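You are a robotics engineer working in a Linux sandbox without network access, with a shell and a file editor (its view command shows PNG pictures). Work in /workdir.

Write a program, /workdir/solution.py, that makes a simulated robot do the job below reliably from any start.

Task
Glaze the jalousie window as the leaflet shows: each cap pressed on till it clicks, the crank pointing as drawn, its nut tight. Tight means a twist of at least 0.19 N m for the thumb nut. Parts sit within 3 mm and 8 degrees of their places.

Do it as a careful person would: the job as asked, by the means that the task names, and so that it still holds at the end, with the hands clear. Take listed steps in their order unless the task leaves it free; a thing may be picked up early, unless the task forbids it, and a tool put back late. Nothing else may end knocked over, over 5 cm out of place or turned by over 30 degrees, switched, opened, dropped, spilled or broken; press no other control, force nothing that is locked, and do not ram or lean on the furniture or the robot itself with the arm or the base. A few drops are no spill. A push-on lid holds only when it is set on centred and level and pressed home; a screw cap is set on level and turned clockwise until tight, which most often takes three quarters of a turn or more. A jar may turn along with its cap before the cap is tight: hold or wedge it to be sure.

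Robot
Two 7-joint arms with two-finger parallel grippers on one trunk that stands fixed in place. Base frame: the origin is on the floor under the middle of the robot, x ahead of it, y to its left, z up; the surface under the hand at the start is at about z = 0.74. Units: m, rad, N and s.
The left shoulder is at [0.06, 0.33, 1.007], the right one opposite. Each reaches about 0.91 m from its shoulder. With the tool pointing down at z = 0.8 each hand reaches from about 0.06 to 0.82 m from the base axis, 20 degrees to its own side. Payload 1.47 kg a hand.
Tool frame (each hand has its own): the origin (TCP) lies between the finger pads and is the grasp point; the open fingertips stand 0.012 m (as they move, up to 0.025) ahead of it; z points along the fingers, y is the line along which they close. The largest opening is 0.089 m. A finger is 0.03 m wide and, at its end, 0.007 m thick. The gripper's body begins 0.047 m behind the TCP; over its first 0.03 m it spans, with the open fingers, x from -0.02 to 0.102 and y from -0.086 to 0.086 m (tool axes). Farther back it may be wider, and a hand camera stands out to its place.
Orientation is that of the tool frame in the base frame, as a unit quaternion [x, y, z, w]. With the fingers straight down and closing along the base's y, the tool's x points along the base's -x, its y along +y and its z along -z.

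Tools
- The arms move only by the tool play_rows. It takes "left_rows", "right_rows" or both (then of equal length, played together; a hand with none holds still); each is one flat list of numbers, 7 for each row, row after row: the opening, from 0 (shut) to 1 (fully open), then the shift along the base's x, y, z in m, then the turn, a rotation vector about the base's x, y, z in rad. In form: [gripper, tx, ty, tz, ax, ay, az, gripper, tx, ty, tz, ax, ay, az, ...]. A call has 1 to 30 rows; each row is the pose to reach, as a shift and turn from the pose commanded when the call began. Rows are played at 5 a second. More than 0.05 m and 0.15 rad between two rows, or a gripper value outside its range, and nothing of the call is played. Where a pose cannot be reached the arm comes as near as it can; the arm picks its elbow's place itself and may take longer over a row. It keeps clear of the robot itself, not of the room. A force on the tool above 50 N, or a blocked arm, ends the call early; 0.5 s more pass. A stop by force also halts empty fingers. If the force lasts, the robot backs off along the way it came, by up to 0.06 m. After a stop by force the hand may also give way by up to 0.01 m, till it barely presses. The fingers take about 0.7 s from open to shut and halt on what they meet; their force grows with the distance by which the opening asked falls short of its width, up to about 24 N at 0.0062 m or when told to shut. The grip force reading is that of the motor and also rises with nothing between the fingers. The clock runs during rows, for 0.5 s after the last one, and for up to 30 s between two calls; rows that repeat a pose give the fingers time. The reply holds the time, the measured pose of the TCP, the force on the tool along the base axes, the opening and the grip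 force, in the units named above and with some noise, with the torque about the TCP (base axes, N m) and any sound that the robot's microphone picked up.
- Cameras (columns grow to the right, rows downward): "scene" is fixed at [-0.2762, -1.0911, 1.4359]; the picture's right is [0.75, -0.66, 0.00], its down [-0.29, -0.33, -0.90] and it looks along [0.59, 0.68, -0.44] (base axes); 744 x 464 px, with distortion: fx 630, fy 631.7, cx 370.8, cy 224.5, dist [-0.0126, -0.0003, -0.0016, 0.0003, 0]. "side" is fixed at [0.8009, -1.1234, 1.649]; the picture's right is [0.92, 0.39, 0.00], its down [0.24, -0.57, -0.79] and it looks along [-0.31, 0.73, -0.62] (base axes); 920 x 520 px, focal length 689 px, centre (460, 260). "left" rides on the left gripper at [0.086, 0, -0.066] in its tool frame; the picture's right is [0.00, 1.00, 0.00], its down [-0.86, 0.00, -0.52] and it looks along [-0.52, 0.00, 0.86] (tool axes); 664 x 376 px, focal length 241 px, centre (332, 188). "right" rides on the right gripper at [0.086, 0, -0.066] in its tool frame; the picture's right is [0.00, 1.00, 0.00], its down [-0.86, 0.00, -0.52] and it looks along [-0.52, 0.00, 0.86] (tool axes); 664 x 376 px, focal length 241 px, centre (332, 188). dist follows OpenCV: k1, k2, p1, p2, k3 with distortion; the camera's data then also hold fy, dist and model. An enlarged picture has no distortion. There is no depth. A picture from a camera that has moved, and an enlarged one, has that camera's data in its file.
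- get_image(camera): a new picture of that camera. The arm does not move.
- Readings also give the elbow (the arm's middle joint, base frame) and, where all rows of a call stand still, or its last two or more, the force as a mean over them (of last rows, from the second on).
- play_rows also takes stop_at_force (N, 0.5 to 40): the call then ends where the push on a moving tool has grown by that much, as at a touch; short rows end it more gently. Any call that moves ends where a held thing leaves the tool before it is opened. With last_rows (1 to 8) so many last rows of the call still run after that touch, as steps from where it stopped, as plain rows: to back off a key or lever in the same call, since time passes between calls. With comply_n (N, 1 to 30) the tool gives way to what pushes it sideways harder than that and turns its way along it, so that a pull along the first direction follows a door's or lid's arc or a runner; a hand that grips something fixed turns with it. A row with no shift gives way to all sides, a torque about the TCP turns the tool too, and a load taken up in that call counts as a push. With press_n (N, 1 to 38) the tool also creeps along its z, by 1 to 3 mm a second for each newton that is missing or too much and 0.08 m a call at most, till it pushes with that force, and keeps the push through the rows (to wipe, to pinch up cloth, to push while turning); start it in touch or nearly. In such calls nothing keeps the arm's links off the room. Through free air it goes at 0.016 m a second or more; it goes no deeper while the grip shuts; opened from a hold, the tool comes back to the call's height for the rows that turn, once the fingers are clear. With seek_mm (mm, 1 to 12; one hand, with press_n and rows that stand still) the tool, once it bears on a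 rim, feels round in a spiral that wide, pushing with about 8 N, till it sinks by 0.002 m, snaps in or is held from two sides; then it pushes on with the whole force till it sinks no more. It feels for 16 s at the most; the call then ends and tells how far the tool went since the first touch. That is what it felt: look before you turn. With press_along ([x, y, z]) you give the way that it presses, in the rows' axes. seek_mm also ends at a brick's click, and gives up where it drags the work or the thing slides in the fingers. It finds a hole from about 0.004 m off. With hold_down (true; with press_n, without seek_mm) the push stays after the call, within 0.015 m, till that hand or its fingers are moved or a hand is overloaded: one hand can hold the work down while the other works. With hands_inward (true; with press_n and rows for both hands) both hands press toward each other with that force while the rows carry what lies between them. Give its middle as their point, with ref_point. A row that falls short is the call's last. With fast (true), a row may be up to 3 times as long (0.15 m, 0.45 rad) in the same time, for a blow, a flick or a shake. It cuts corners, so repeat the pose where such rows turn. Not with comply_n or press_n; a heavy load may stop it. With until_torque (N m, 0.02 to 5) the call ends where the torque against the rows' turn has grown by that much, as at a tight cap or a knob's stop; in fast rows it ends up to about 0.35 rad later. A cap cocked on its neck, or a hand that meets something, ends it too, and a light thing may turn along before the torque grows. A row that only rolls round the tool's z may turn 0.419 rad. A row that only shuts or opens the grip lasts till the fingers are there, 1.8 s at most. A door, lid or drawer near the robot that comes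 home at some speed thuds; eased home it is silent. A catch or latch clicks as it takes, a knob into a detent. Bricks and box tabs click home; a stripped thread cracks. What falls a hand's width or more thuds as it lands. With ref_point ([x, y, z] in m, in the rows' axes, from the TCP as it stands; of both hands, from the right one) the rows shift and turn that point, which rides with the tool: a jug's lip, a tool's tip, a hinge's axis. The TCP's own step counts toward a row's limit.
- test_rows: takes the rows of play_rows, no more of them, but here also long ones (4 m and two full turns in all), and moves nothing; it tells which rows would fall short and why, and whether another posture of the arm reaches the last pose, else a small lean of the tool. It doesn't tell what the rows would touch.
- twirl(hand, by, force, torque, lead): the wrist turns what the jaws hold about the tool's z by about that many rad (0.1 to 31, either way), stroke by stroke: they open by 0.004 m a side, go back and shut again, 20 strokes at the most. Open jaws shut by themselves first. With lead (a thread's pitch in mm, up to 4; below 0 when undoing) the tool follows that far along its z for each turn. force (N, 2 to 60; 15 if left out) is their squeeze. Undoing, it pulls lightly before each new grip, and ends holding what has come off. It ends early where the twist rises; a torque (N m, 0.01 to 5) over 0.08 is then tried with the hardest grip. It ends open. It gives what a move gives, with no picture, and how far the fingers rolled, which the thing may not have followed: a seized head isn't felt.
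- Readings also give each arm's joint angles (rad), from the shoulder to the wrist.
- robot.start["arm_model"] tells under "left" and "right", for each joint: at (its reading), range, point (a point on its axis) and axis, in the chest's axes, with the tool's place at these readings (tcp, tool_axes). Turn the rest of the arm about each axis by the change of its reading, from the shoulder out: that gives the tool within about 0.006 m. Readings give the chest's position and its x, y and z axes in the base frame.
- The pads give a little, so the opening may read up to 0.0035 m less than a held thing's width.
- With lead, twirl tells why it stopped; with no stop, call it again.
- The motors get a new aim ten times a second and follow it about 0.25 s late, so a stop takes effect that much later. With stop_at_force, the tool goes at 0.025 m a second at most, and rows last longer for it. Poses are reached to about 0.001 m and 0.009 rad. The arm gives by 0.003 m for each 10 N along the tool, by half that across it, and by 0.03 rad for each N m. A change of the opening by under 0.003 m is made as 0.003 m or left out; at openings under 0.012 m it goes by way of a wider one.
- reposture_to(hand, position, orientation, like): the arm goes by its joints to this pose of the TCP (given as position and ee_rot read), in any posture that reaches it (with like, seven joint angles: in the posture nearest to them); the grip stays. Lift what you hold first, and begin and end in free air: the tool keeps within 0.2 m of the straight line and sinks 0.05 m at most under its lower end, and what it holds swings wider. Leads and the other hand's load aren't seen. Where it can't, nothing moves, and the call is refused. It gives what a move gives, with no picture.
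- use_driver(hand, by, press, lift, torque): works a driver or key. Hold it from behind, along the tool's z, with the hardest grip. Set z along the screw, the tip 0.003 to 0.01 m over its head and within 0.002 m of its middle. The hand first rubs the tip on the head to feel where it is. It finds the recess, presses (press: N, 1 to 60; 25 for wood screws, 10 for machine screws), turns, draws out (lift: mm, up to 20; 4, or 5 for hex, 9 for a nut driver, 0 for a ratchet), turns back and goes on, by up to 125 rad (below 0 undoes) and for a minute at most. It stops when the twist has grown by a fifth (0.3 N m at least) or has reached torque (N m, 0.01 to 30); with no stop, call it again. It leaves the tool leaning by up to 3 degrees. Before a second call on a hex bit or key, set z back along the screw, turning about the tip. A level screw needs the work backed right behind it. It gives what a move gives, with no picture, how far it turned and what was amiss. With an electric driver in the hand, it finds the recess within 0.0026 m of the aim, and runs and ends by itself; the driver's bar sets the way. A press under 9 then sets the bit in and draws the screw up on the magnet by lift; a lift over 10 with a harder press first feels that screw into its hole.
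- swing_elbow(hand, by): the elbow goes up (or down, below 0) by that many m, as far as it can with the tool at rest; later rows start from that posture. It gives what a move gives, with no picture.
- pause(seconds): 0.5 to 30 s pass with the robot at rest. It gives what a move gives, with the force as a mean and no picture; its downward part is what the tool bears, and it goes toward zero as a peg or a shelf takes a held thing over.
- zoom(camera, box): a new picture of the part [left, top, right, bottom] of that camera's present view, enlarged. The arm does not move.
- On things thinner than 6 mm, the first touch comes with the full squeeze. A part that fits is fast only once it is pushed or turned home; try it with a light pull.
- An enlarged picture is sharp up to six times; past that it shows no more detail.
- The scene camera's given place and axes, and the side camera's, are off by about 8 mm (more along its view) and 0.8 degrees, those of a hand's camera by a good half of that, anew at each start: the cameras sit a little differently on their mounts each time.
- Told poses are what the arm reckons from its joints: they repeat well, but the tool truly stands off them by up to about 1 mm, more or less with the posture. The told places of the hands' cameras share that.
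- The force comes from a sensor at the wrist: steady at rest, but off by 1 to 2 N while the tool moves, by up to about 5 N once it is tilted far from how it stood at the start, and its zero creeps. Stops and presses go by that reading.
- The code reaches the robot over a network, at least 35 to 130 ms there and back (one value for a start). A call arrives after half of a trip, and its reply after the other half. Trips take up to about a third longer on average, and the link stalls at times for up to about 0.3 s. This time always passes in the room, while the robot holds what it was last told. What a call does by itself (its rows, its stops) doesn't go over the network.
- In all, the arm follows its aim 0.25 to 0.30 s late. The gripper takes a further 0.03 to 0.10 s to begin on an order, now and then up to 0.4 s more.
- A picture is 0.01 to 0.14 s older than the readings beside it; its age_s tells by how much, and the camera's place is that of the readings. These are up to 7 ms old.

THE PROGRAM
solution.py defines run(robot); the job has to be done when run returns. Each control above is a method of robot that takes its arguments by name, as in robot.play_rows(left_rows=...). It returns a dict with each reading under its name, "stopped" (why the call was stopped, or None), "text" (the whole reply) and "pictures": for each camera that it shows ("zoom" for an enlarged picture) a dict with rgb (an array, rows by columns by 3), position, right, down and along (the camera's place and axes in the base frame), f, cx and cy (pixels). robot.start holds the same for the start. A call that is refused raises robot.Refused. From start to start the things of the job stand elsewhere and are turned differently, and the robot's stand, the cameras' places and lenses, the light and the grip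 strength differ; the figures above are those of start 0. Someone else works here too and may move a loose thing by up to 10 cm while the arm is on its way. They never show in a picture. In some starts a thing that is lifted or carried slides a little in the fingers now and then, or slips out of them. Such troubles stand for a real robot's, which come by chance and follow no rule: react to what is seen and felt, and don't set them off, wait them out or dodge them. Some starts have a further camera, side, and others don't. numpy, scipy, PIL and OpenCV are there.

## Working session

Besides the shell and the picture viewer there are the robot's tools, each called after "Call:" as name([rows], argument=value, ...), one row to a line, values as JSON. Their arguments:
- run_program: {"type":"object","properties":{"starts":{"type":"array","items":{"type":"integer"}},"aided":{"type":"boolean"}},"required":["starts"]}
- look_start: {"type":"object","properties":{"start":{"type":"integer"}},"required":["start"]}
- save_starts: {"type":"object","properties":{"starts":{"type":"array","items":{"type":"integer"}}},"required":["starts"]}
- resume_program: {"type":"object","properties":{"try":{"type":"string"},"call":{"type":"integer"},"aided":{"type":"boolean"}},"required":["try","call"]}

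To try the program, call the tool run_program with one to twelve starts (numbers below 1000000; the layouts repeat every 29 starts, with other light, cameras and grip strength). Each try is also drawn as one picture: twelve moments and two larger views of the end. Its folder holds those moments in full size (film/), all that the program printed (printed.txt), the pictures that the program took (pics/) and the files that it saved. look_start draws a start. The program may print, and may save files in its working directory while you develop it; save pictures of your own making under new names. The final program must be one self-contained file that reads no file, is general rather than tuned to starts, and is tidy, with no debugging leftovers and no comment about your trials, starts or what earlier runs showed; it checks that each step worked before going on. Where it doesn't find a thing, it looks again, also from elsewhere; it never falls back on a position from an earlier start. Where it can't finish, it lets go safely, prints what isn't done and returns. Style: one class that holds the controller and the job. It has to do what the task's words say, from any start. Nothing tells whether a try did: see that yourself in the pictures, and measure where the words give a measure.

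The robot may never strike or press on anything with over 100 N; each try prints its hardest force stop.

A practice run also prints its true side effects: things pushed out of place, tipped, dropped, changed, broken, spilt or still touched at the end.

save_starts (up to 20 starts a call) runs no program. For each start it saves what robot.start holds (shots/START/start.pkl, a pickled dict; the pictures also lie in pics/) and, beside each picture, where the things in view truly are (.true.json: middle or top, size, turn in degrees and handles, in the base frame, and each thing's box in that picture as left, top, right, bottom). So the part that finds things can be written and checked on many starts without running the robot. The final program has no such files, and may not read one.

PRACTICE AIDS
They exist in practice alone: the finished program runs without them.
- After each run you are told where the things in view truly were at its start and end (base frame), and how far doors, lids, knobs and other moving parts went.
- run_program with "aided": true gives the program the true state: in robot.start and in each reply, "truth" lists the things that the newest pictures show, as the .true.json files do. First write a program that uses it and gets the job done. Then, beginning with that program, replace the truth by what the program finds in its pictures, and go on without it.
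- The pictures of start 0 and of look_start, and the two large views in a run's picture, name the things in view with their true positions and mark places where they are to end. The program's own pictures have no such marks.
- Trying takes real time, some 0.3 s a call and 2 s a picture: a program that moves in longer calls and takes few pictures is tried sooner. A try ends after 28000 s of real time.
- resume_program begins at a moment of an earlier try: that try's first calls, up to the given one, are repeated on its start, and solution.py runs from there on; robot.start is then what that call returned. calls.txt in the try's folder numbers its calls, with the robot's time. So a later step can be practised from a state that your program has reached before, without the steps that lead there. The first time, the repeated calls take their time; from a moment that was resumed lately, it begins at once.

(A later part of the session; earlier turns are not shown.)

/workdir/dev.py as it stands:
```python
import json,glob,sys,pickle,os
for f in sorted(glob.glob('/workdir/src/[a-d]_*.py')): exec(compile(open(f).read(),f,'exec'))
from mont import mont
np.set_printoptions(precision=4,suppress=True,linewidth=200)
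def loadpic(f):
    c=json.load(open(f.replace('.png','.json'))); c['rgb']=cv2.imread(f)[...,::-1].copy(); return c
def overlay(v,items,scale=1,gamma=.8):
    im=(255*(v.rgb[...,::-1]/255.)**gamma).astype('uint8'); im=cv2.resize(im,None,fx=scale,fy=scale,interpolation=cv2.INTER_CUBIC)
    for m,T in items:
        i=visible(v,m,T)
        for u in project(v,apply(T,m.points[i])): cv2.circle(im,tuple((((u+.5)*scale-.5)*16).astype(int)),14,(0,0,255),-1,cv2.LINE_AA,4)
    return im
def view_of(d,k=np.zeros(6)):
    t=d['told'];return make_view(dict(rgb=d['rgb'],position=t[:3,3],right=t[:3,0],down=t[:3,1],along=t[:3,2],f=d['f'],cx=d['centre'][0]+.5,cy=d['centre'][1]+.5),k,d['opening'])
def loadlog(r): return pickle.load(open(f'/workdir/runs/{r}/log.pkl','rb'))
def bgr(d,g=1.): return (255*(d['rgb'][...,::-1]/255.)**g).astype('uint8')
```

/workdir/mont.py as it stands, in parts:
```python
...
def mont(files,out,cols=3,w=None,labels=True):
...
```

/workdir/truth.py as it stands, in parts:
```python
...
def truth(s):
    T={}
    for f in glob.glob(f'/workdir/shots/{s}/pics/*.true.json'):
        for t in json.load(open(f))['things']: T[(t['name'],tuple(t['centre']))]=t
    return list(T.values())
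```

```bash
cd /workdir; cat fitparts.py fitfing.py t3.py e1.py truth.py mont.py fitdim.py
```

```text
from dev import *
from fitfing import bind
_,k=pickle.load(open('dim.pkl','rb'))
F=lambda r,n:f'runs/{r}_start0/pics/{n:03d}_zoom.png'
def cap(q): return [block((-q.a,q.a),(-q.b,q.b),(q.s,q.h)),block((-q.a2,q.a2),(-q.b2,q.b2),(0,q.s))]
def crank(q):
    al=np.arcsin((q.r0-q.r1)/q.L)
    ring=[(q.r0*np.cos(t),q.r0*np.sin(t)) for t in np.linspace(np.pi/2-al,1.5*np.pi+al,11)]+[(q.L+q.r1*np.cos(t),q.r1*np.sin(t)) for t in np.linspace(-np.pi/2+al,np.pi/2-al,7)]
    return [loft([(*r,0) for r in ring],[(*r,q.t) for r in ring]),loft(circle(q.L,0,q.t,q.k0),circle(q.L,0,q.z1,q.k1)),loft(circle(q.L,0,q.z1,q.k1),circle(q.L,0,q.z2,q.k2)),loft(circle(q.L,0,q.z2,q.k2),circle(q.L,0,q.z3,q.k3)),rod(0,0,(q.t+.00015,q.t+.0002),q.hr,6,np.pi/6)]
def nut(q): return [rod(0,0,(0,q.z1),q.r,24),loft(circle(0,0,q.z1,q.r,24),circle(0,0,q.h,q.r1,24)),rod(0,0,(q.h+.00015,q.h+.0002),q.hr,12)]
allz=[f for r in('004','005') for f in sorted(glob.glob(f'runs/{r}_start0/pics/*zoom.png'))]
jobs=[(cap,dict(a=.0096,b=.0111,a2=.01,b2=.0115,s=.006,h=.017),[(F('006',17),flat(.378,-.396,.74,-85*DEG)),(F('006',5),flat(.43,-.058,.74,-169*DEG)),(allz[31],flat(.43,-.058,.74,-169*DEG)),(allz[39],flat(.642,-.029,.74,-114*DEG))]),
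 (crank,dict(r0=.012,r1=.008,L=.06,t=.01,k0=.005,k1=.007,k2=.0075,k3=.005,z1=.018,z2=.031,z3=.034,hr=.0055),[(f,flat(.346,-.29,.74,-8*DEG)@shift(-.028)) for f in(F('006',8),F('006',12),F('004',8),allz[33])]),
 (nut,dict(r=.0123,r1=.0113,z1=.013,h=.014,hr=.0033),[(F('006',14),flat(.545,-.528,.74,0))])]
ims=[]
for fn,p,obs in jobs:
    views=[make_view(loadpic(f),k) for f,_ in obs];e=np.zeros((len(obs),4))
    for reach,tol,sg in[(.003,[.001,.0005],1e-6),(.002,[.0007,.0004],.0004),(.0015,[.0004,.0002],.0004),(.001,[.0002],.0004)]:
        S=fn(Record(**p));m=model(S,.001,most=40);E,t=bind(S,m);free=list(p);nq=len(free)
        pr=[edge_probe(v,m,T@flat(*d),reach) for v,(_,T),d in zip(views,obs,e)]
        def sh(x):
            C=np.vstack([np.vstack([s.bottom,s.top]) for s in fn(Record(**{f:p[f]+d for f,d in zip(free,x)}))]);P=C[E[:,0]]*(1-t)+C[E[:,1]]*t;o=[]
            for a,(_,T),d in zip(pr,obs,x[nq:].reshape(-1,4)): a.points=P[a.index];o.append(edge_shift(a,T@flat(*d)))
            return o
        x,mer=solve(sh,pr,np.r_[np.zeros(nq),e.ravel()],[sg]*nq+[.002,.002,.0001,.02]*len(obs),tol)
        p={f:p[f]+d for f,d in zip(free,x)};e=x[nq:].reshape(-1,4)
    print(round(mer,2),{a:round(float(b)*1e3,2) for a,b in p.items()},(e*1e3).round(1).tolist())
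    m=model(fn(Record(**p)),.001,most=40);ims+=[overlay(v,[(m,T@flat(*d))]) for v,(_,T),d in list(zip(views,obs,e))[:2]]
mont([ims[0],ims[2],ims[3],ims[4]],'v/a.png',2,664)
from dev import *
P0=dict(pa=.015,pt=.001,pb=.039,pr=.003,pf=0.,la=.016,lt=.007,lf=0.,lc=.003,lb=.0395,ra=.008,rt=.014,rf=.008,l0=.002)
def rr(a,z0,z1,r,y,n=3):
    pts=[]
    for cx,cz,a0 in((a-r,z1-r,0),(-a+r,z1-r,90),(-a+r,z0+r,180),(a-r,z0+r,270)):
        pts+=[(cx+r*np.cos(t*DEG),y,cz+r*np.sin(t*DEG)) for t in a0+np.linspace(0,90,n)]
    return pts
def solids(p,w):
    q=Record(**p);S=[];tip=tip_of(w);f=w/2
    for s in(-1,1):
        S+=[loft(*[rr(q.pa,tip-q.pb,tip-q.pt,q.pr,s*(f+y)) for y in(q.pf,q.l0)]),
            loft(*[rr(q.la,tip-q.lb,tip-q.lf,q.lc,s*(f+y)) for y in(q.l0,q.lt)]),
            loft(*[rr(q.ra,tip-.05,tip-q.rf,q.ra*.9,s*(f+y)) for y in(q.lt,q.rt)])]
    return S
def bind(S,m):
    C=np.vstack([np.vstack([s.bottom,s.top]) for s in S]);E=[];o=0
    for s in S:
        n=len(s.bottom)
        for i in range(n): j=(i+1)%n;E+=[(o+i,o+j),(o+n+i,o+n+j),(o+j,o+n+j)]
        o+=2*n
    E=np.array(E);A=C[E[:,0]];Dv=C[E[:,1]]-A
    t=np.clip(((m.points[:,None]-A)*Dv).sum(2)/(Dv*Dv).sum(1),0,1);d=np.linalg.norm(m.points[:,None]-A-t[...,None]*Dv,axis=2);e=d.argmin(1)
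    return E[e],t[np.arange(len(e)),e][:,None]
def links(w):
    tip=tip_of(w)
    return [loft(rectangle((-0.0185,0.0185),(s*0.012,s*0.028),-0.076),rectangle((-0.0185,0.0185),(s*(w/2+0.003),s*(w/2+0.019)),tip-0.048)) for s in(-1,1)]+[block((-.03,.03),(-.1,.1),(-.1,tip-.05))]
if __name__=='__main__':
    p=dict(P0);_,k0=pickle.load(open('dim.pkl','rb'));k=k0.copy()
    if len(sys.argv)>1: p=pickle.load(open('fing.pkl','rb'))
    views=[view_of(d,k) for t,h,d in loadlog('007_start0') if t=='finger' and h=='right']
    ws=sorted({v.opening for v in views})
    for reach,tol in([] if len(sys.argv)>1 else [(.003,[.0015,.001]),(.002,[.001,.0005])])+[(.0015,[.0005,.0003]),(.001,[.0003,.0002]),(.001,[.0002])]:
        ms={w:model(solids(p,w),.001,most=40) for w in ws};bs={w:bind(ms[w].solids,ms[w]) for w in ws}
        for v in views: v.camera=v.told@twist(k);v.screens=moved(v.tool,links(v.opening))
        pr=[edge_probe(v,ms[v.opening],v.tool,reach) for v in views];free=list(P0);nq=len(free)
        def sh(x):
            q={f:p[f]+d for f,d in zip(free,x)};P={};o=[]
            for w in ws:
                C=np.vstack([np.vstack([s.bottom,s.top]) for s in solids(q,w)]);E,t=bs[w];P[w]=C[E[:,0]]*(1-t)+C[E[:,1]]*t
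            for a in pr: a.points=P[a.view.opening][a.index];o.append(edge_shift(a,a.view.tool,a.view.told@twist(x[nq:])))
            return o
        x,mer=solve(sh,pr,np.r_[np.zeros(nq),k],[.0003]*nq+[.00003]*3+[.0002]*3,tol,np.r_[np.zeros(nq),k0])
        p={f:p[f]+d for f,d in zip(free,x)};k=x[nq:];print(round(mer,3),k*1e3)
    print({a:round(float(b)*1e3,2) for a,b in p.items()});pickle.dump(p,open('fing.pkl','wb'))
    for v in views: v.camera=v.told@twist(k)
    mont([overlay(v,[(model(solids(p,v.opening),.001,most=40),v.tool)],2,.55)[100:,300:1100] for v in views[1::2]+views[4:5]],'v/a.png',2,800)
from dev import *
from truth import truth
import fitdim
p,_=pickle.load(open('dim.pkl','rb'))
m=model(fitdim.solids(p),.02)
ims=[]
for s in range(15):
    st=pickle.load(open(f'shots/{s}/start.pkl','rb'))
    vs=[make_view(st['pictures'][c],np.zeros(6)) for c in st['pictures']]
    # coarse: oriented gradient score
    X,Y,A=np.arange(.35,.79,.005),np.arange(-.25,.35,.005),np.arange(-25,25.1,1.5)*DEG
    sc=np.zeros((len(A),len(X),len(Y)),np.float32)
    for v in vs:
        gx,gy=np.meshgrid(np.arange(.1,1.05,.0025),np.arange(-.55,.65,.0025),indexing='ij')
        uv=project(v,np.stack([gx,gy,gx*0+.7845],-1)).astype(np.float32)
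        o=cv2.remap(v.rgb,uv[...,0],uv[...,1],cv2.INTER_LINEAR,borderValue=(200,150,50)).astype(np.float32)
        grey=np.clip((o[...,2]/(o[...,0]+8)-.4)*4,0,1)*(o.max(2)>50)
        grey=cv2.GaussianBlur(grey,(0,0),1.5)
        for i,a in enumerate(A):
            tx,ty=np.meshgrid(np.arange(-100,101)*.0025,np.arange(-120,121)*.0025,indexing='ij');lx=tx*np.cos(a)+ty*np.sin(a);ly=-tx*np.sin(a)+ty*np.cos(a)
            d=np.maximum(abs(lx)-.124,abs(ly)-.211);t=(abs(d)<.008)*1.;u=(abs(abs(d)-.022)<.008)*1.;t=(t/t.sum()-u/u.sum()).astype(np.float32)
            sc[i]+=cv2.matchTemplate(grey.astype(np.float32),t,cv2.TM_CCORR)[:2*len(X):2,:2*len(Y):2]
    i,j,k=np.unravel_index(sc.argmax(),sc.shape);F=flat(X[j],Y[k],.74,A[i]);print(s,X[j].round(3),Y[k].round(3),(A[i]/DEG).round(1),sc.max().round(2))
    im=np.full((400,620,3),255,np.uint8);px=lambda P:np.c_[(.75-P[:,1])*400,(1.1-P[:,0])*400].astype(np.int32)
    for so in moved(F,fitdim.solids(p)): cv2.polylines(im,[px(so.bottom)],True,(90,90,90))
    for t in truth(s):
        T=flat(*t['centre'],t['yaw']*DEG);a,b=t['size'][0]/2,t['size'][1]/2
        cv2.polylines(im,[px(apply(T,rectangle((-a,a),(-b,b),0)))],True,{'clip cap':(0,0,0),'thumb nut':(0,140,255),'window crank':(255,0,0)}.get(t['name'],(0,160,0)),2 if a<.05 and b<.05 else 1)
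    for y in(.33,-.33): cv2.circle(im,tuple(px(np.array([[.06,y]]))[0]),int(.74*400),(200,200,255),1)
    cv2.putText(im,str(s),(5,25),0,.8,(0,0,255),2);ims.append(im[60:360])
mont(ims,'v/a.png',3,560)
FR=dict(enumerate([(.46,0),(.41,.155),(.465,.195),(.565,.09),(.565,.095),(.515,.045),(.565,.05),(.47,0),(.47,-.005),(.565,-.055),(.565,-.05),(.615,-.06),(.515,.245),(.625,-.005),(.62,.055)]))
def run(robot):
    import os,time,pickle
    t0=time.time()
    n=int(os.getcwd().split('start')[-1])%29; fx,fy=FR[n]
    g=Glazier(robot); log=[]
    def shot(tag,h,*a):
        v=g.look(h,*a); log.append((tag,h,dict(rgb=v.rgb,told=v.told,f=v.f,centre=v.centre,opening=v.opening)))
    def mv(h,T):
        r=g.move(h,T); e=g.tool(h)[:3,3]-T[:3,3]
        if r or np.linalg.norm(e)>.002: print(h,r,(e*1e3).round(1),round(g.stretch(h,T),3),round(g.wrist_roll(h,T),2),g.reading[h+'_joint angles'])
    mv('left',g.camera_pose(np.array([.5,.48,1.2])));shot('wide','left')
    mv('right',g.camera_pose(np.array([.47,-.0,1.22])));shot('wide','right')
    for h in SIDE:
        for w in ([WIDEST,.06,.035] if n<2 else [WIDEST]):
            if w<WIDEST: g.set_grip(h,w); robot.pause(seconds=.5)
            for s in(-1,1):
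                shot('finger',h,apply(g.tool(h),[[a,s*(w/2+b),tip_of(w)+c] for a in(-.02,.02) for b in(-.004,.024) for c in(.004,-.055)]))
        if w<WIDEST: g.set_grip(h,WIDEST)
    mv('left',g.camera_pose(np.array([fx,fy+.38,1.12])));shot('holder','left')
    for X,Y in[(-.03,-.02),(0,-.42),(-.15,-.25),(.16,-.15)]:
        mv('right',g.camera_pose(np.array([fx+X,fy+Y,1.12])));shot('survey','right')
    pickle.dump(log,open('log.pkl','wb'))
    print(g.reading['t'],time.time()-t0)
import json,glob
def truth(s):
    T={}
    for f in glob.glob(f'/workdir/shots/{s}/pics/*.true.json'):
        for t in json.load(open(f))['things']: T[(t['name'],tuple(t['centre']))]=t
    return list(T.values())
import sys,cv2,numpy as np
def mont(files,out,cols=3,w=None,labels=True):
    ims=[cv2.imread(f) if isinstance(f,str) else f for f in files]
    w=w or ims[0].shape[1]
    ims=[cv2.resize(i,(w,int(i.shape[0]*w/i.shape[1])),interpolation=cv2.INTER_AREA) for i in ims]
    h=max(i.shape[0] for i in ims)
    rows=(len(ims)+cols-1)//cols
    M=np.zeros((rows*h,cols*w,3),np.uint8)
    for k,i in enumerate(ims):
        M[k//cols*h:k//cols*h+i.shape[0],k%cols*w:k%cols*w+w]=i
        if labels and isinstance(files[k],str): cv2.putText(M,files[k][-34:],(k%cols*w+4,k//cols*h+14),0,.45,(0,255,255),1)
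    cv2.imwrite(out,M)
if __name__=='__main__':
    mont(sys.argv[4:],sys.argv[1],int(sys.argv[2]),int(sys.argv[3]))
from dev import *
P0=dict(x=.4655,y=-.0045,a=-.0008,z=.74,W=.132,L=.220,H=.0445,cy=-.1023,cs=.089,cz=.1218,sx=-.1052,sy=-.1804,sz=.0803,bw=.016,ew=.020,ew2=.015,bi=.1108,bo=.1135,bi1=.1122,bo1=.1137,g=.0034,ow=.0062,g1=.0048,ow1=.0063,lh=.005,bz=.0003,bwid=.0063,cf=.0978,cb=.1112,c0=.006,sr=.003,hz=.063,hr=.0048,kz=.0547,kr=.012,k0=.0477,l0=.1142,l1=.1168,lz0=.049,lz1=.058)
def solids(p):
    q=Record(**p);S=[]
    S+=[block((-q.W+q.bw,q.W-q.bw),(-q.L,-q.L+q.ew),(0,q.H)),block((-q.W+q.bw,q.W-q.bw),(q.L,q.L-q.ew2),(0,q.H))]
    for s in(-1,1):
        S+=[block((s*q.W,s*(q.W-q.bw)),(-q.L,q.L),(0,q.H)),block((s*q.l0,s*q.l1),(-.167,.18),(q.lz0,q.lz1))]
        for k in range(4):
            y=q.cy+k*q.cs;zl=q.cz-q.lh
            S+=[block((s*q.bi,s*q.bo),(y-q.ow,y+q.ow),(q.c0,zl)),
                loft(rectangle((s*q.bi,s*q.bo),(y-q.bwid,y+q.bwid),zl),rectangle((s*q.bi1,s*q.bo1),(y-q.bwid,y+q.bwid),q.cz+q.bz))]
            for u in(-1,1):
                a=(y+u*q.g,y+u*q.ow);b=(y+u*q.g1,y+u*q.ow1)
                S+=[block((s*q.cf,s*q.bi),a,(q.c0,zl)),loft(rectangle((s*q.cf,s*q.bi),a,zl),rectangle((s*q.cf,s*q.cb),b,q.cz))]
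    S+=[rod(q.sx,q.sy,(q.hz,q.sz-.0015),q.sr),loft(circle(q.sx,q.sy,q.sz-.0015,q.sr),circle(q.sx,q.sy,q.sz,q.sr-.001)),rod(q.sx,q.sy,(q.kz,q.hz),q.hr,6),rod(q.sx,q.sy,(q.k0,q.kz),q.kr,24)]
    return S
if __name__=='__main__':
    p=dict(P0);k=pickle.load(open('k.pkl','rb'))
    k0=k
    if len(sys.argv)>1: p,k=pickle.load(open('dim.pkl','rb'))
    files=[f for r in('004','005') for f in sorted(glob.glob(f'runs/{r}_start0/pics/*zoom.png'))]+['runs/006_start0/pics/005_zoom.png','runs/006_start0/pics/006_zoom.png']
    views=[make_view(loadpic(f),k) for f in files]
    G=[];grp=[]
    for v in views:
        for i,g in enumerate(G):
            if np.allclose(g,v.told,atol=1e-3): grp.append(i);break
        else: grp.append(len(G));G.append(v.told)
    for v,g in zip(views,grp): v.g=g
    e=np.zeros((len(G),6));print(len(G))
    cam=lambda v,k,e:v.told@twist(k)@twist(e[v.g])
    def bind(S,m):
        # each sample as a blend of two corners
        C=np.vstack([np.vstack([s.bottom,s.top]) for s in S]);E=[];o=0
        for s in S:
            n=len(s.bottom)
            for i in range(n): j=(i+1)%n;E+=[(o+i,o+j),(o+n+i,o+n+j),(o+j,o+n+j)]
            o+=2*n
        E=np.array(E);A=C[E[:,0]];Dv=C[E[:,1]]-A
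        t=np.clip(((m.points[:,None]-A)*Dv).sum(2)/(Dv*Dv).sum(1),0,1);d=np.linalg.norm(m.points[:,None]-A-t[...,None]*Dv,axis=2);e=d.argmin(1)
        return E[e],t[np.arange(len(e)),e][:,None]
    stages=[(3,.003,[.0015,.001],0),(12,.002,[.001,.0005],0),(12,.002,[.0005,.0003],0),(99,.0012,[.0003,.0002],1),(99,.001,[.0002,.00015],1),(99,.001,[.00015],1)]
    for nf,reach,tol,perview in stages[(3 if len(sys.argv)>1 else 0):]:
        free=[f for f in list(P0)[:nf+1] if f not in('z',)]
        S=solids(p);m=model(S,.003,most=40);E,t=bind(S,m)
        for v in views: v.camera=cam(v,k,e); v.screens=moved(v.tool,[block((-.025,.025),(s*.04,s*.085),(-.08,.016)) for s in(-1,1)])
        pr=[x for x in(edge_probe(v,m,flat(p['x'],p['y'],p['z'],p['a']),reach) for v in views) if x]
        def sh(x):
            q={**p,**{f:p[f]+d for f,d in zip(free,x)}};C=np.vstack([np.vstack([s.bottom,s.top]) for s in solids(q)]);P=C[E[:,0]]*(1-t)+C[E[:,1]]*t
            T=flat(q['x'],q['y'],q['z'],q['a']);o=[];kk=x[nq:nq+6];ee=x[nq+6:].reshape(-1,6)
            for a in pr: a.points=P[a.index];o.append(edge_shift(a,T,cam(a.view,kk,ee)))
            return o
        nq=len(free);x,mer=solve(sh,pr,np.r_[np.zeros(nq),k,e.ravel()],[.003]*min(nq,12)+[.0003]*max(0,nq-12)+[.0003]*3+[.001]*3+([.0004]*3+[.001]*3)*len(G),tol,np.r_[np.zeros(nq),k0,e.ravel()*0])
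        p={**p,**{f:p[f]+d for f,d in zip(free,x)}};k=x[nq:nq+6];e=x[nq+6:].reshape(-1,6)
        print(reach,round(mer,3),k*1e3)
    print({a:round(float(b)*1e3,2) for a,b in p.items()})
    pickle.dump((p,k),open('dim.pkl','wb'))
    for v in views: v.camera=cam(v,k,e)
    m=model(solids(p),.003,most=40)
    mont([overlay(views[i],[(m,flat(p['x'],p['y'],p['z'],p['a']))]) for i in(33,39,49,-2)],'v/a.png',2,664)
```

View /workdir/start0/pics/000_side.png

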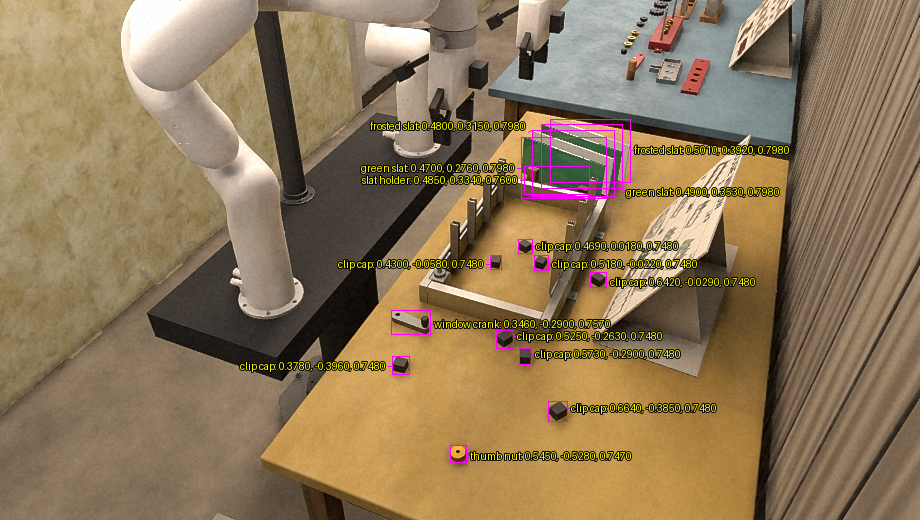

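```bash
cd /workdir; rm -f v/a.png; python3 t3.py >/dev/null; cp v/a.png v/layouts.png; sed -i "s/,(allz\[31\],flat(.43,-.058,.74,-169\*DEG)),(allz\[39\],flat(.642,-.029,.74,-114\*DEG))\]/]/" fitparts.py; rm -f v/a.png; python3 fitparts.py
```

```text
0.5 {'a': 9.64, 'b': 11.12, 'a2': 10.05, 'b2': 11.6, 's': 6.0, 'h': 16.79} [[0.2, 1.8, 0.0, 0.3], [0.0, -1.0, -0.0, 1.6]]
0.62 {'r0': 12.04, 'r1': 8.06, 'L': 61.88, 't': 12.02, 'k0': 4.73, 'k1': 7.23, 'k2': 7.54, 'k3': 5.47, 'z1': 18.27, 'z2': 31.14, 'z3': 34.33, 'hr': 5.57} [[-0.7, 0.0, 0.0, 4.2], [-1.3, -0.1, -0.0, 4.7], [-1.3, 1.2, -0.0, 3.3], [-0.8, 0.8, -0.0, 3.6]]
0.5 {'r': 12.62, 'r1': 11.62, 'z1': 13.06, 'h': 13.66, 'hr': 3.41} [[0.2, 0.9, -0.0, 0.1]]
```

View /workdir/v/layouts.png

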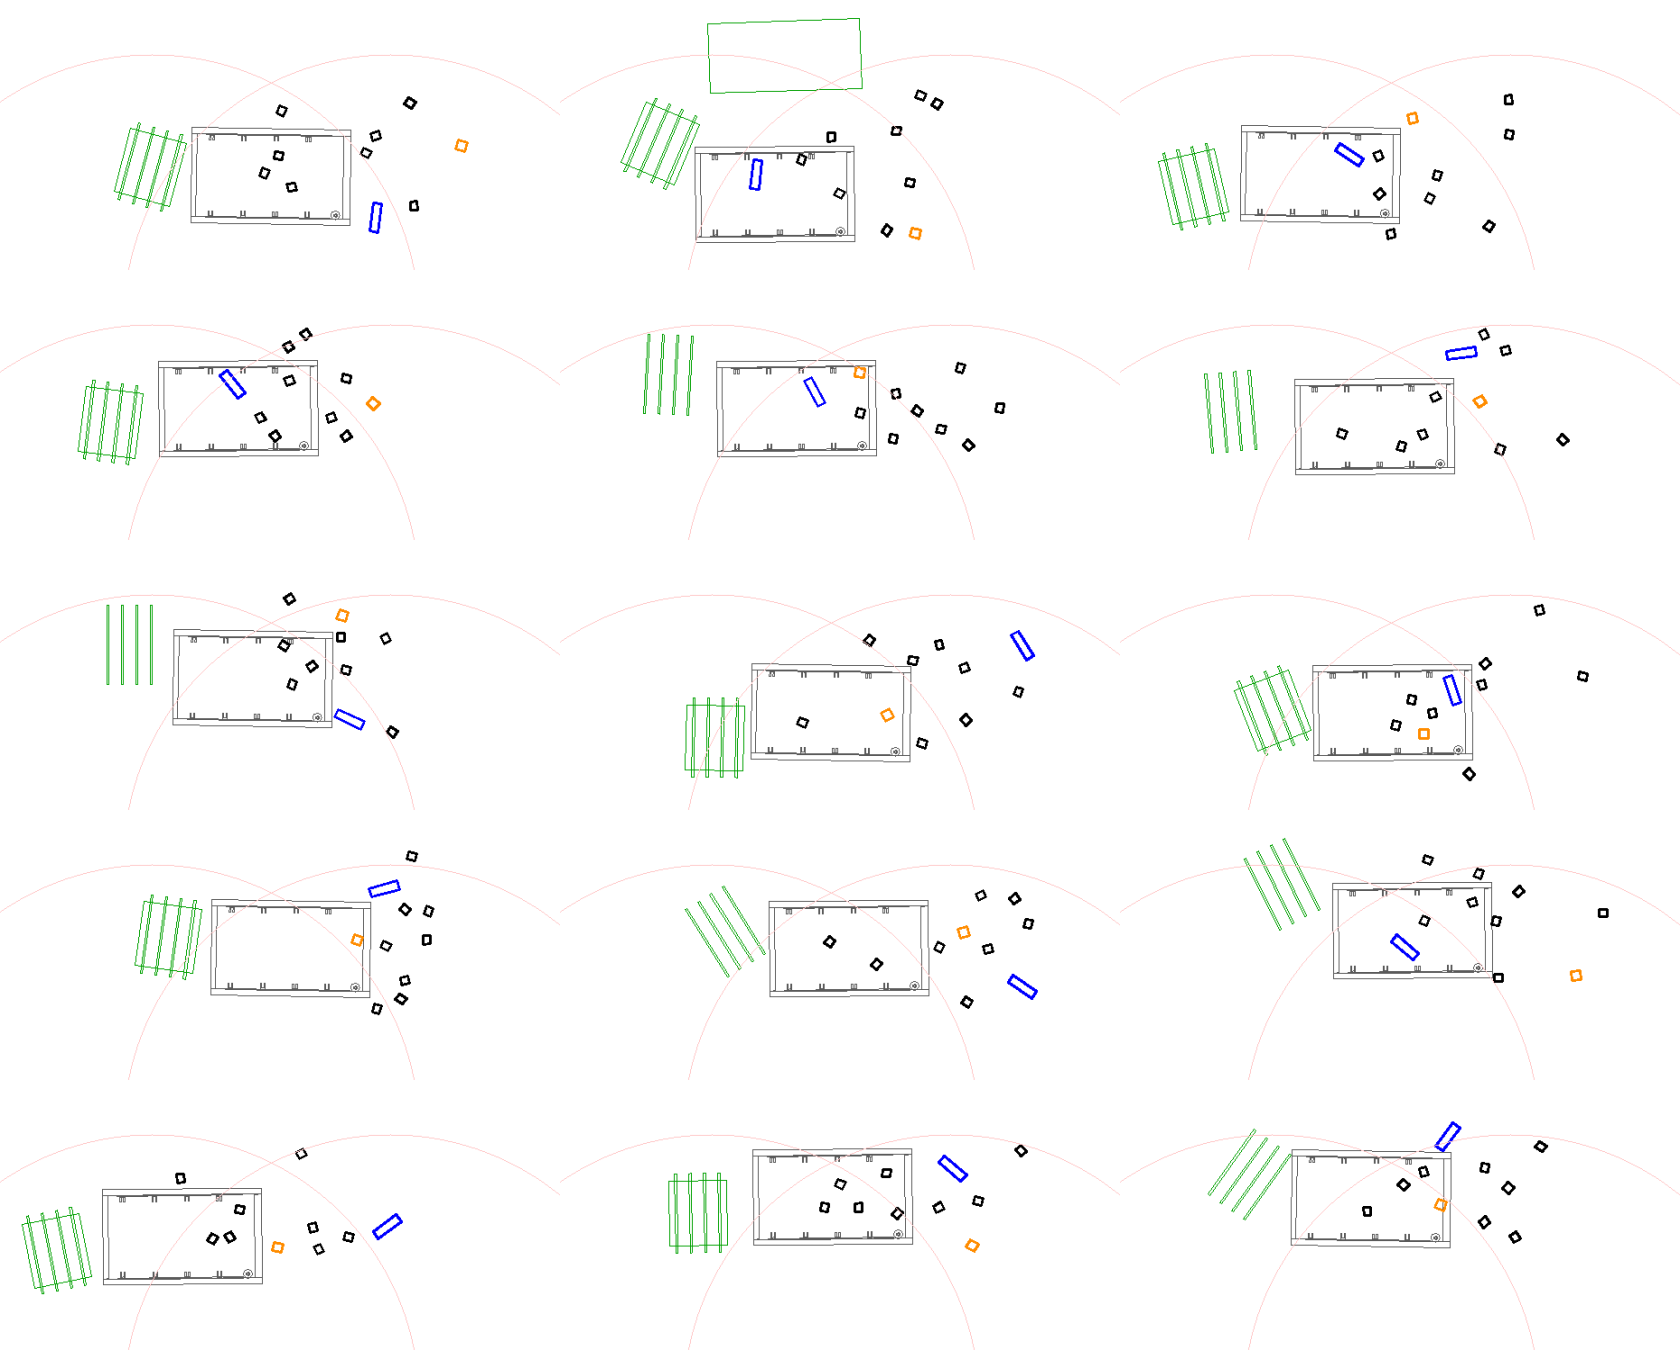

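View /workdir/v/a.png

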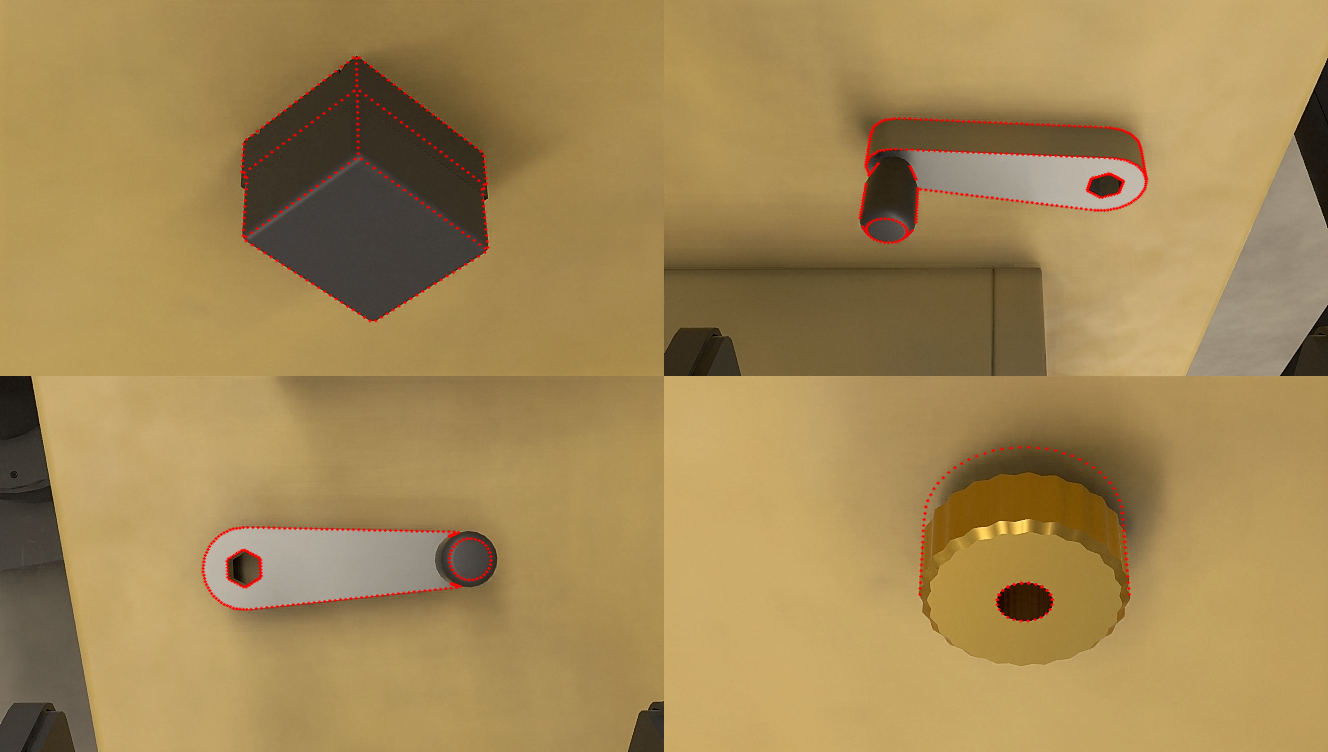

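```bash
cd /workdir; ls runs/006_start0 runs/006_start0/pics runs/003_start0/pics runs/002_start0/pics; python3 -c "
from truth import truth
for t in truth(0): print(t)" | cut -c1-260; ls start0 start0/pics
```

```text
runs/002_start0/pics:
000_left.json
000_left.png
000_right.json
000_right.png
000_scene.json
000_scene.png
000_side.json
000_side.png
001_zoom.json
001_zoom.png
002_zoom.json
002_zoom.png
003_zoom.json
003_zoom.png
004_zoom.json
004_zoom.png
005_zoom.json
005_zoom.png
006_zoom.json
006_zoom.png

runs/003_start0/pics:
000_left.json
000_left.png
000_right.json
000_right.png
000_scene.json
000_scene.png
000_side.json
000_side.png
003_right.json
003_right.png
004_zoom.json
004_zoom.png
005_zoom.json
005_zoom.png
006_zoom.json
006_zoom.png
007_zoom.json
007_zoom.png
008_zoom.json
008_zoom.png
009_zoom.json
009_zoom.png
010_zoom.json
010_zoom.png
011_zoom.json
011_zoom.png
012_zoom.json
012_zoom.png
013_zoom.json
013_zoom.png

runs/006_start0:
calls.txt
film
film.png
pics
printed.txt
solution.py

runs/006_start0/pics:
000_left.json
000_left.png
000_right.json
000_right.png
000_scene.json
000_scene.png
000_side.json
000_side.png
005_zoom.json
005_zoom.png
006_zoom.json
006_zoom.png
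008_zoom.json
008_zoom.png
012_zoom.json
012_zoom.png
014_zoom.json
014_zoom.png
017_zoom.json
017_zoom.png
019_right.json
019_right.png
021_right.json
021_right.png
023_right.json
023_right.png
026_right.json
026_right.png
027_zoom.json
027_zoom.png
032_zoom.json
032_zoom.png
034_zoom.json
034_zoom.png
037_zoom.json
037_zoom.png
039_zoom.json
039_zoom.png
041_zoom.json
041_zoom.png
051_zoom.json
051_zoom.png
052_right.json
052_right.png
055_zoom.json
055_zoom.png
056_right.json
056_right.png
058_zoom.json
058_zoom.png
059_right.json
059_right.png
061_zoom.json
061_zoom.png
062_right.json
062_right.png
065_zoom.json
065_zoom.png
{'name': 'green slat', 'centre': [0.49, 0.353, 0.798], 'size': [0.006, 0.22, 0.1], 'yaw': -105.0, 'tilt': 0, 'foot_top_z': [0.748, 0.848], 'box': [369, 106, 449, 260]}
{'name': 'green slat', 'centre': [0.47, 0.276, 0.798], 'size': [0.006, 0.22, 0.1], 'yaw': -105.0, 'tilt': 0, 'foot_top_z': [0.748, 0.848], 'box': [327, 91, 382, 250]}
{'name': 'frosted slat', 'centre': [0.501, 0.392, 0.798], 'size': [0.006, 0.22, 0.1], 'yaw': -105.0, 'tilt': 0, 'foot_top_z': [0.748, 0.848], 'box': [392, 113, 481, 265]}
{'name': 'frosted slat', 'centre': [0.48, 0.315, 0.798], 'size': [0.006, 0.22, 0.1], 'yaw': -105.0, 'tilt': 0, 'foot_top_z': [0.748, 0.848], 'box': [348, 98, 417, 255]}
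{'name': 'window crank', 'centre': [0.346, -0.29, 0.757], 'size': [0.08, 0.024, 0.034], 'yaw': -8.0, 'tilt': 0, 'foot_top_z': [0.74, 0.774]}
{'name': 'clip cap', 'centre': [0.43, -0.058, 0.748], 'size': [0.02, 0.023, 0.017], 'yaw': -169.0, 'tilt': 0, 'foot_top_z': [0.74, 0.757], 'box': [121, 127, 148, 145]}
{'name': 'clip cap', 'centre': [0.469, 0.018, 0.748], 'size': [0.02, 0.023, 0.017], 'yaw': 69.0, 'tilt': 0, 'foot_top_z': [0.74, 0.757], 'box': [181, 149, 200, 168]}
{'name': 'clip cap', 'centre': [0.664, -0.385, 0.748], 'size': [0.02, 0.023, 0.017], 'yaw': 147.0, 'tilt': 0, 'foot_top_z': [0.74, 0.757], 'box': [13, 237, 35, 253]}
{'name': 'clip cap', 'centre': [0.573, -0.29, 0.748], 'size': [0.02, 0.023, 0.017], 'yaw': 19.0, 'tilt': 0, 'foot_top_z': [0.74, 0.757], 'box': [30, 203, 52, 218]}
{'name': 'clip cap', 'centre': [0.378, -0.396, 0.748], 'size': [0.02, 0.023, 0.017], 'yaw': -85.0, 'tilt': 0, 'foot_top_z': [0.74, 0.757]}
{'name': 'clip cap', 'centre': [0.525, -0.263, 0.748], 'size': [0.02, 0.023, 0.017], 'yaw': -26.0, 'tilt': 0, 'foot_top_z': [0.74, 0.757], 'box': [29, 183, 39, 195]}
{'name': 'clip cap', 'centre': [0.518, -0.022, 0.748], 'size': [0.02, 0.023, 0.017], 'yaw': -7.0, 'tilt': 0, 'foot_top_z': [0.74, 0.757], 'box': [165, 176, 186, 192]}
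{'name': 'clip cap', 'centre': [0.642, -0.029, 0.748], 'size': [0.02, 0.023, 0.017], 'yaw': -114.0, 'tilt': 0, 'foot_top_z': [0.74, 0.757], 'box': [185, 233, 200, 245]}
{'name': 'thumb nut', 'centre': [0.545, -0.528, 0.747], 'size': [0.025, 0.025, 0.014], 'yaw': -17.0, 'tilt': 0, 'foot_top_z': [0.74, 0.754]}
{'name': 'slat holder', 'centre': [0.485, 0.334, 0.76], 'size': [0.16, 0.18, 0.04], 'yaw': -105.0, 'tilt': 0, 'foot_top_z': [0.74, 0.78], 'box': [322, 101, 416, 219]}
start0:
pics

start0/pics:
000_left.json
000_left.png
000_right.json
000_right.png
000_scene.json
000_scene.png
000_side.json
000_side.png
```

```bash
cd /workdir; rm -f v/a.png; python3 -c "
from dev import *
ims=[]
for r in ('007_start4','007_start14'):
    L=loadlog(r); ims+=[bgr(d) for t,h,d in L if t in('wide','holder','survey')][1:]
mont(ims,'v/a.png',3,664)
st=pickle.load(open('shots/0/start.pkl','rb')); print(st['arm_model']['right']); print(st['arm_model']['left']['range'])
"
```

```text
{'at': [1.03498, -0.41312, -0.36757, 2.06507, -0.14678, 1.46468, -2.4302], 'range': [[-3.05433, 3.05433], [-2.02458, 2.05949], [-3.05433, 3.05433], [-0.05236, 3.15905], [-3.05433, 3.05433], [-1.65806, 3.10669], [-3.05433, 3.05433]], 'point': [[0.06, -0.33, 0.0], [0.06, -0.33, 0.0], [-0.0001, -0.4312, 0.2683], [0.0391, -0.4022, 0.288], [0.3105, -0.1831, 0.3284], [0.3105, -0.1831, 0.3284], [0.3682, -0.1335, 0.2315]], 'axis': [[0.0, 0.0, 1.0], [-0.8599, 0.5105, 0.0], [-0.205, -0.3452, 0.9159], [-0.6344, 0.7594, 0.1443], [0.7533, 0.6493, -0.1047], [-0.6529, 0.7574, -0.0012], [0.0017, -0.0001, -1.0]], 'slides': [False, False, False, False, False, False, False], 'tcp': [0.3685, -0.1335, 0.0817], 'tool_axes': [[-1.0, -0.0001, -0.0017], [-0.0001, 1.0, -0.0001], [0.0017, -0.0001, -1.0]]}
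[[-3.05433, 3.05433], [-2.02458, 2.05949], [-3.05433, 3.05433], [-0.05236, 3.15905], [-3.05433, 3.05433], [-1.65806, 3.10669], [-3.05433, 3.05433]]
```

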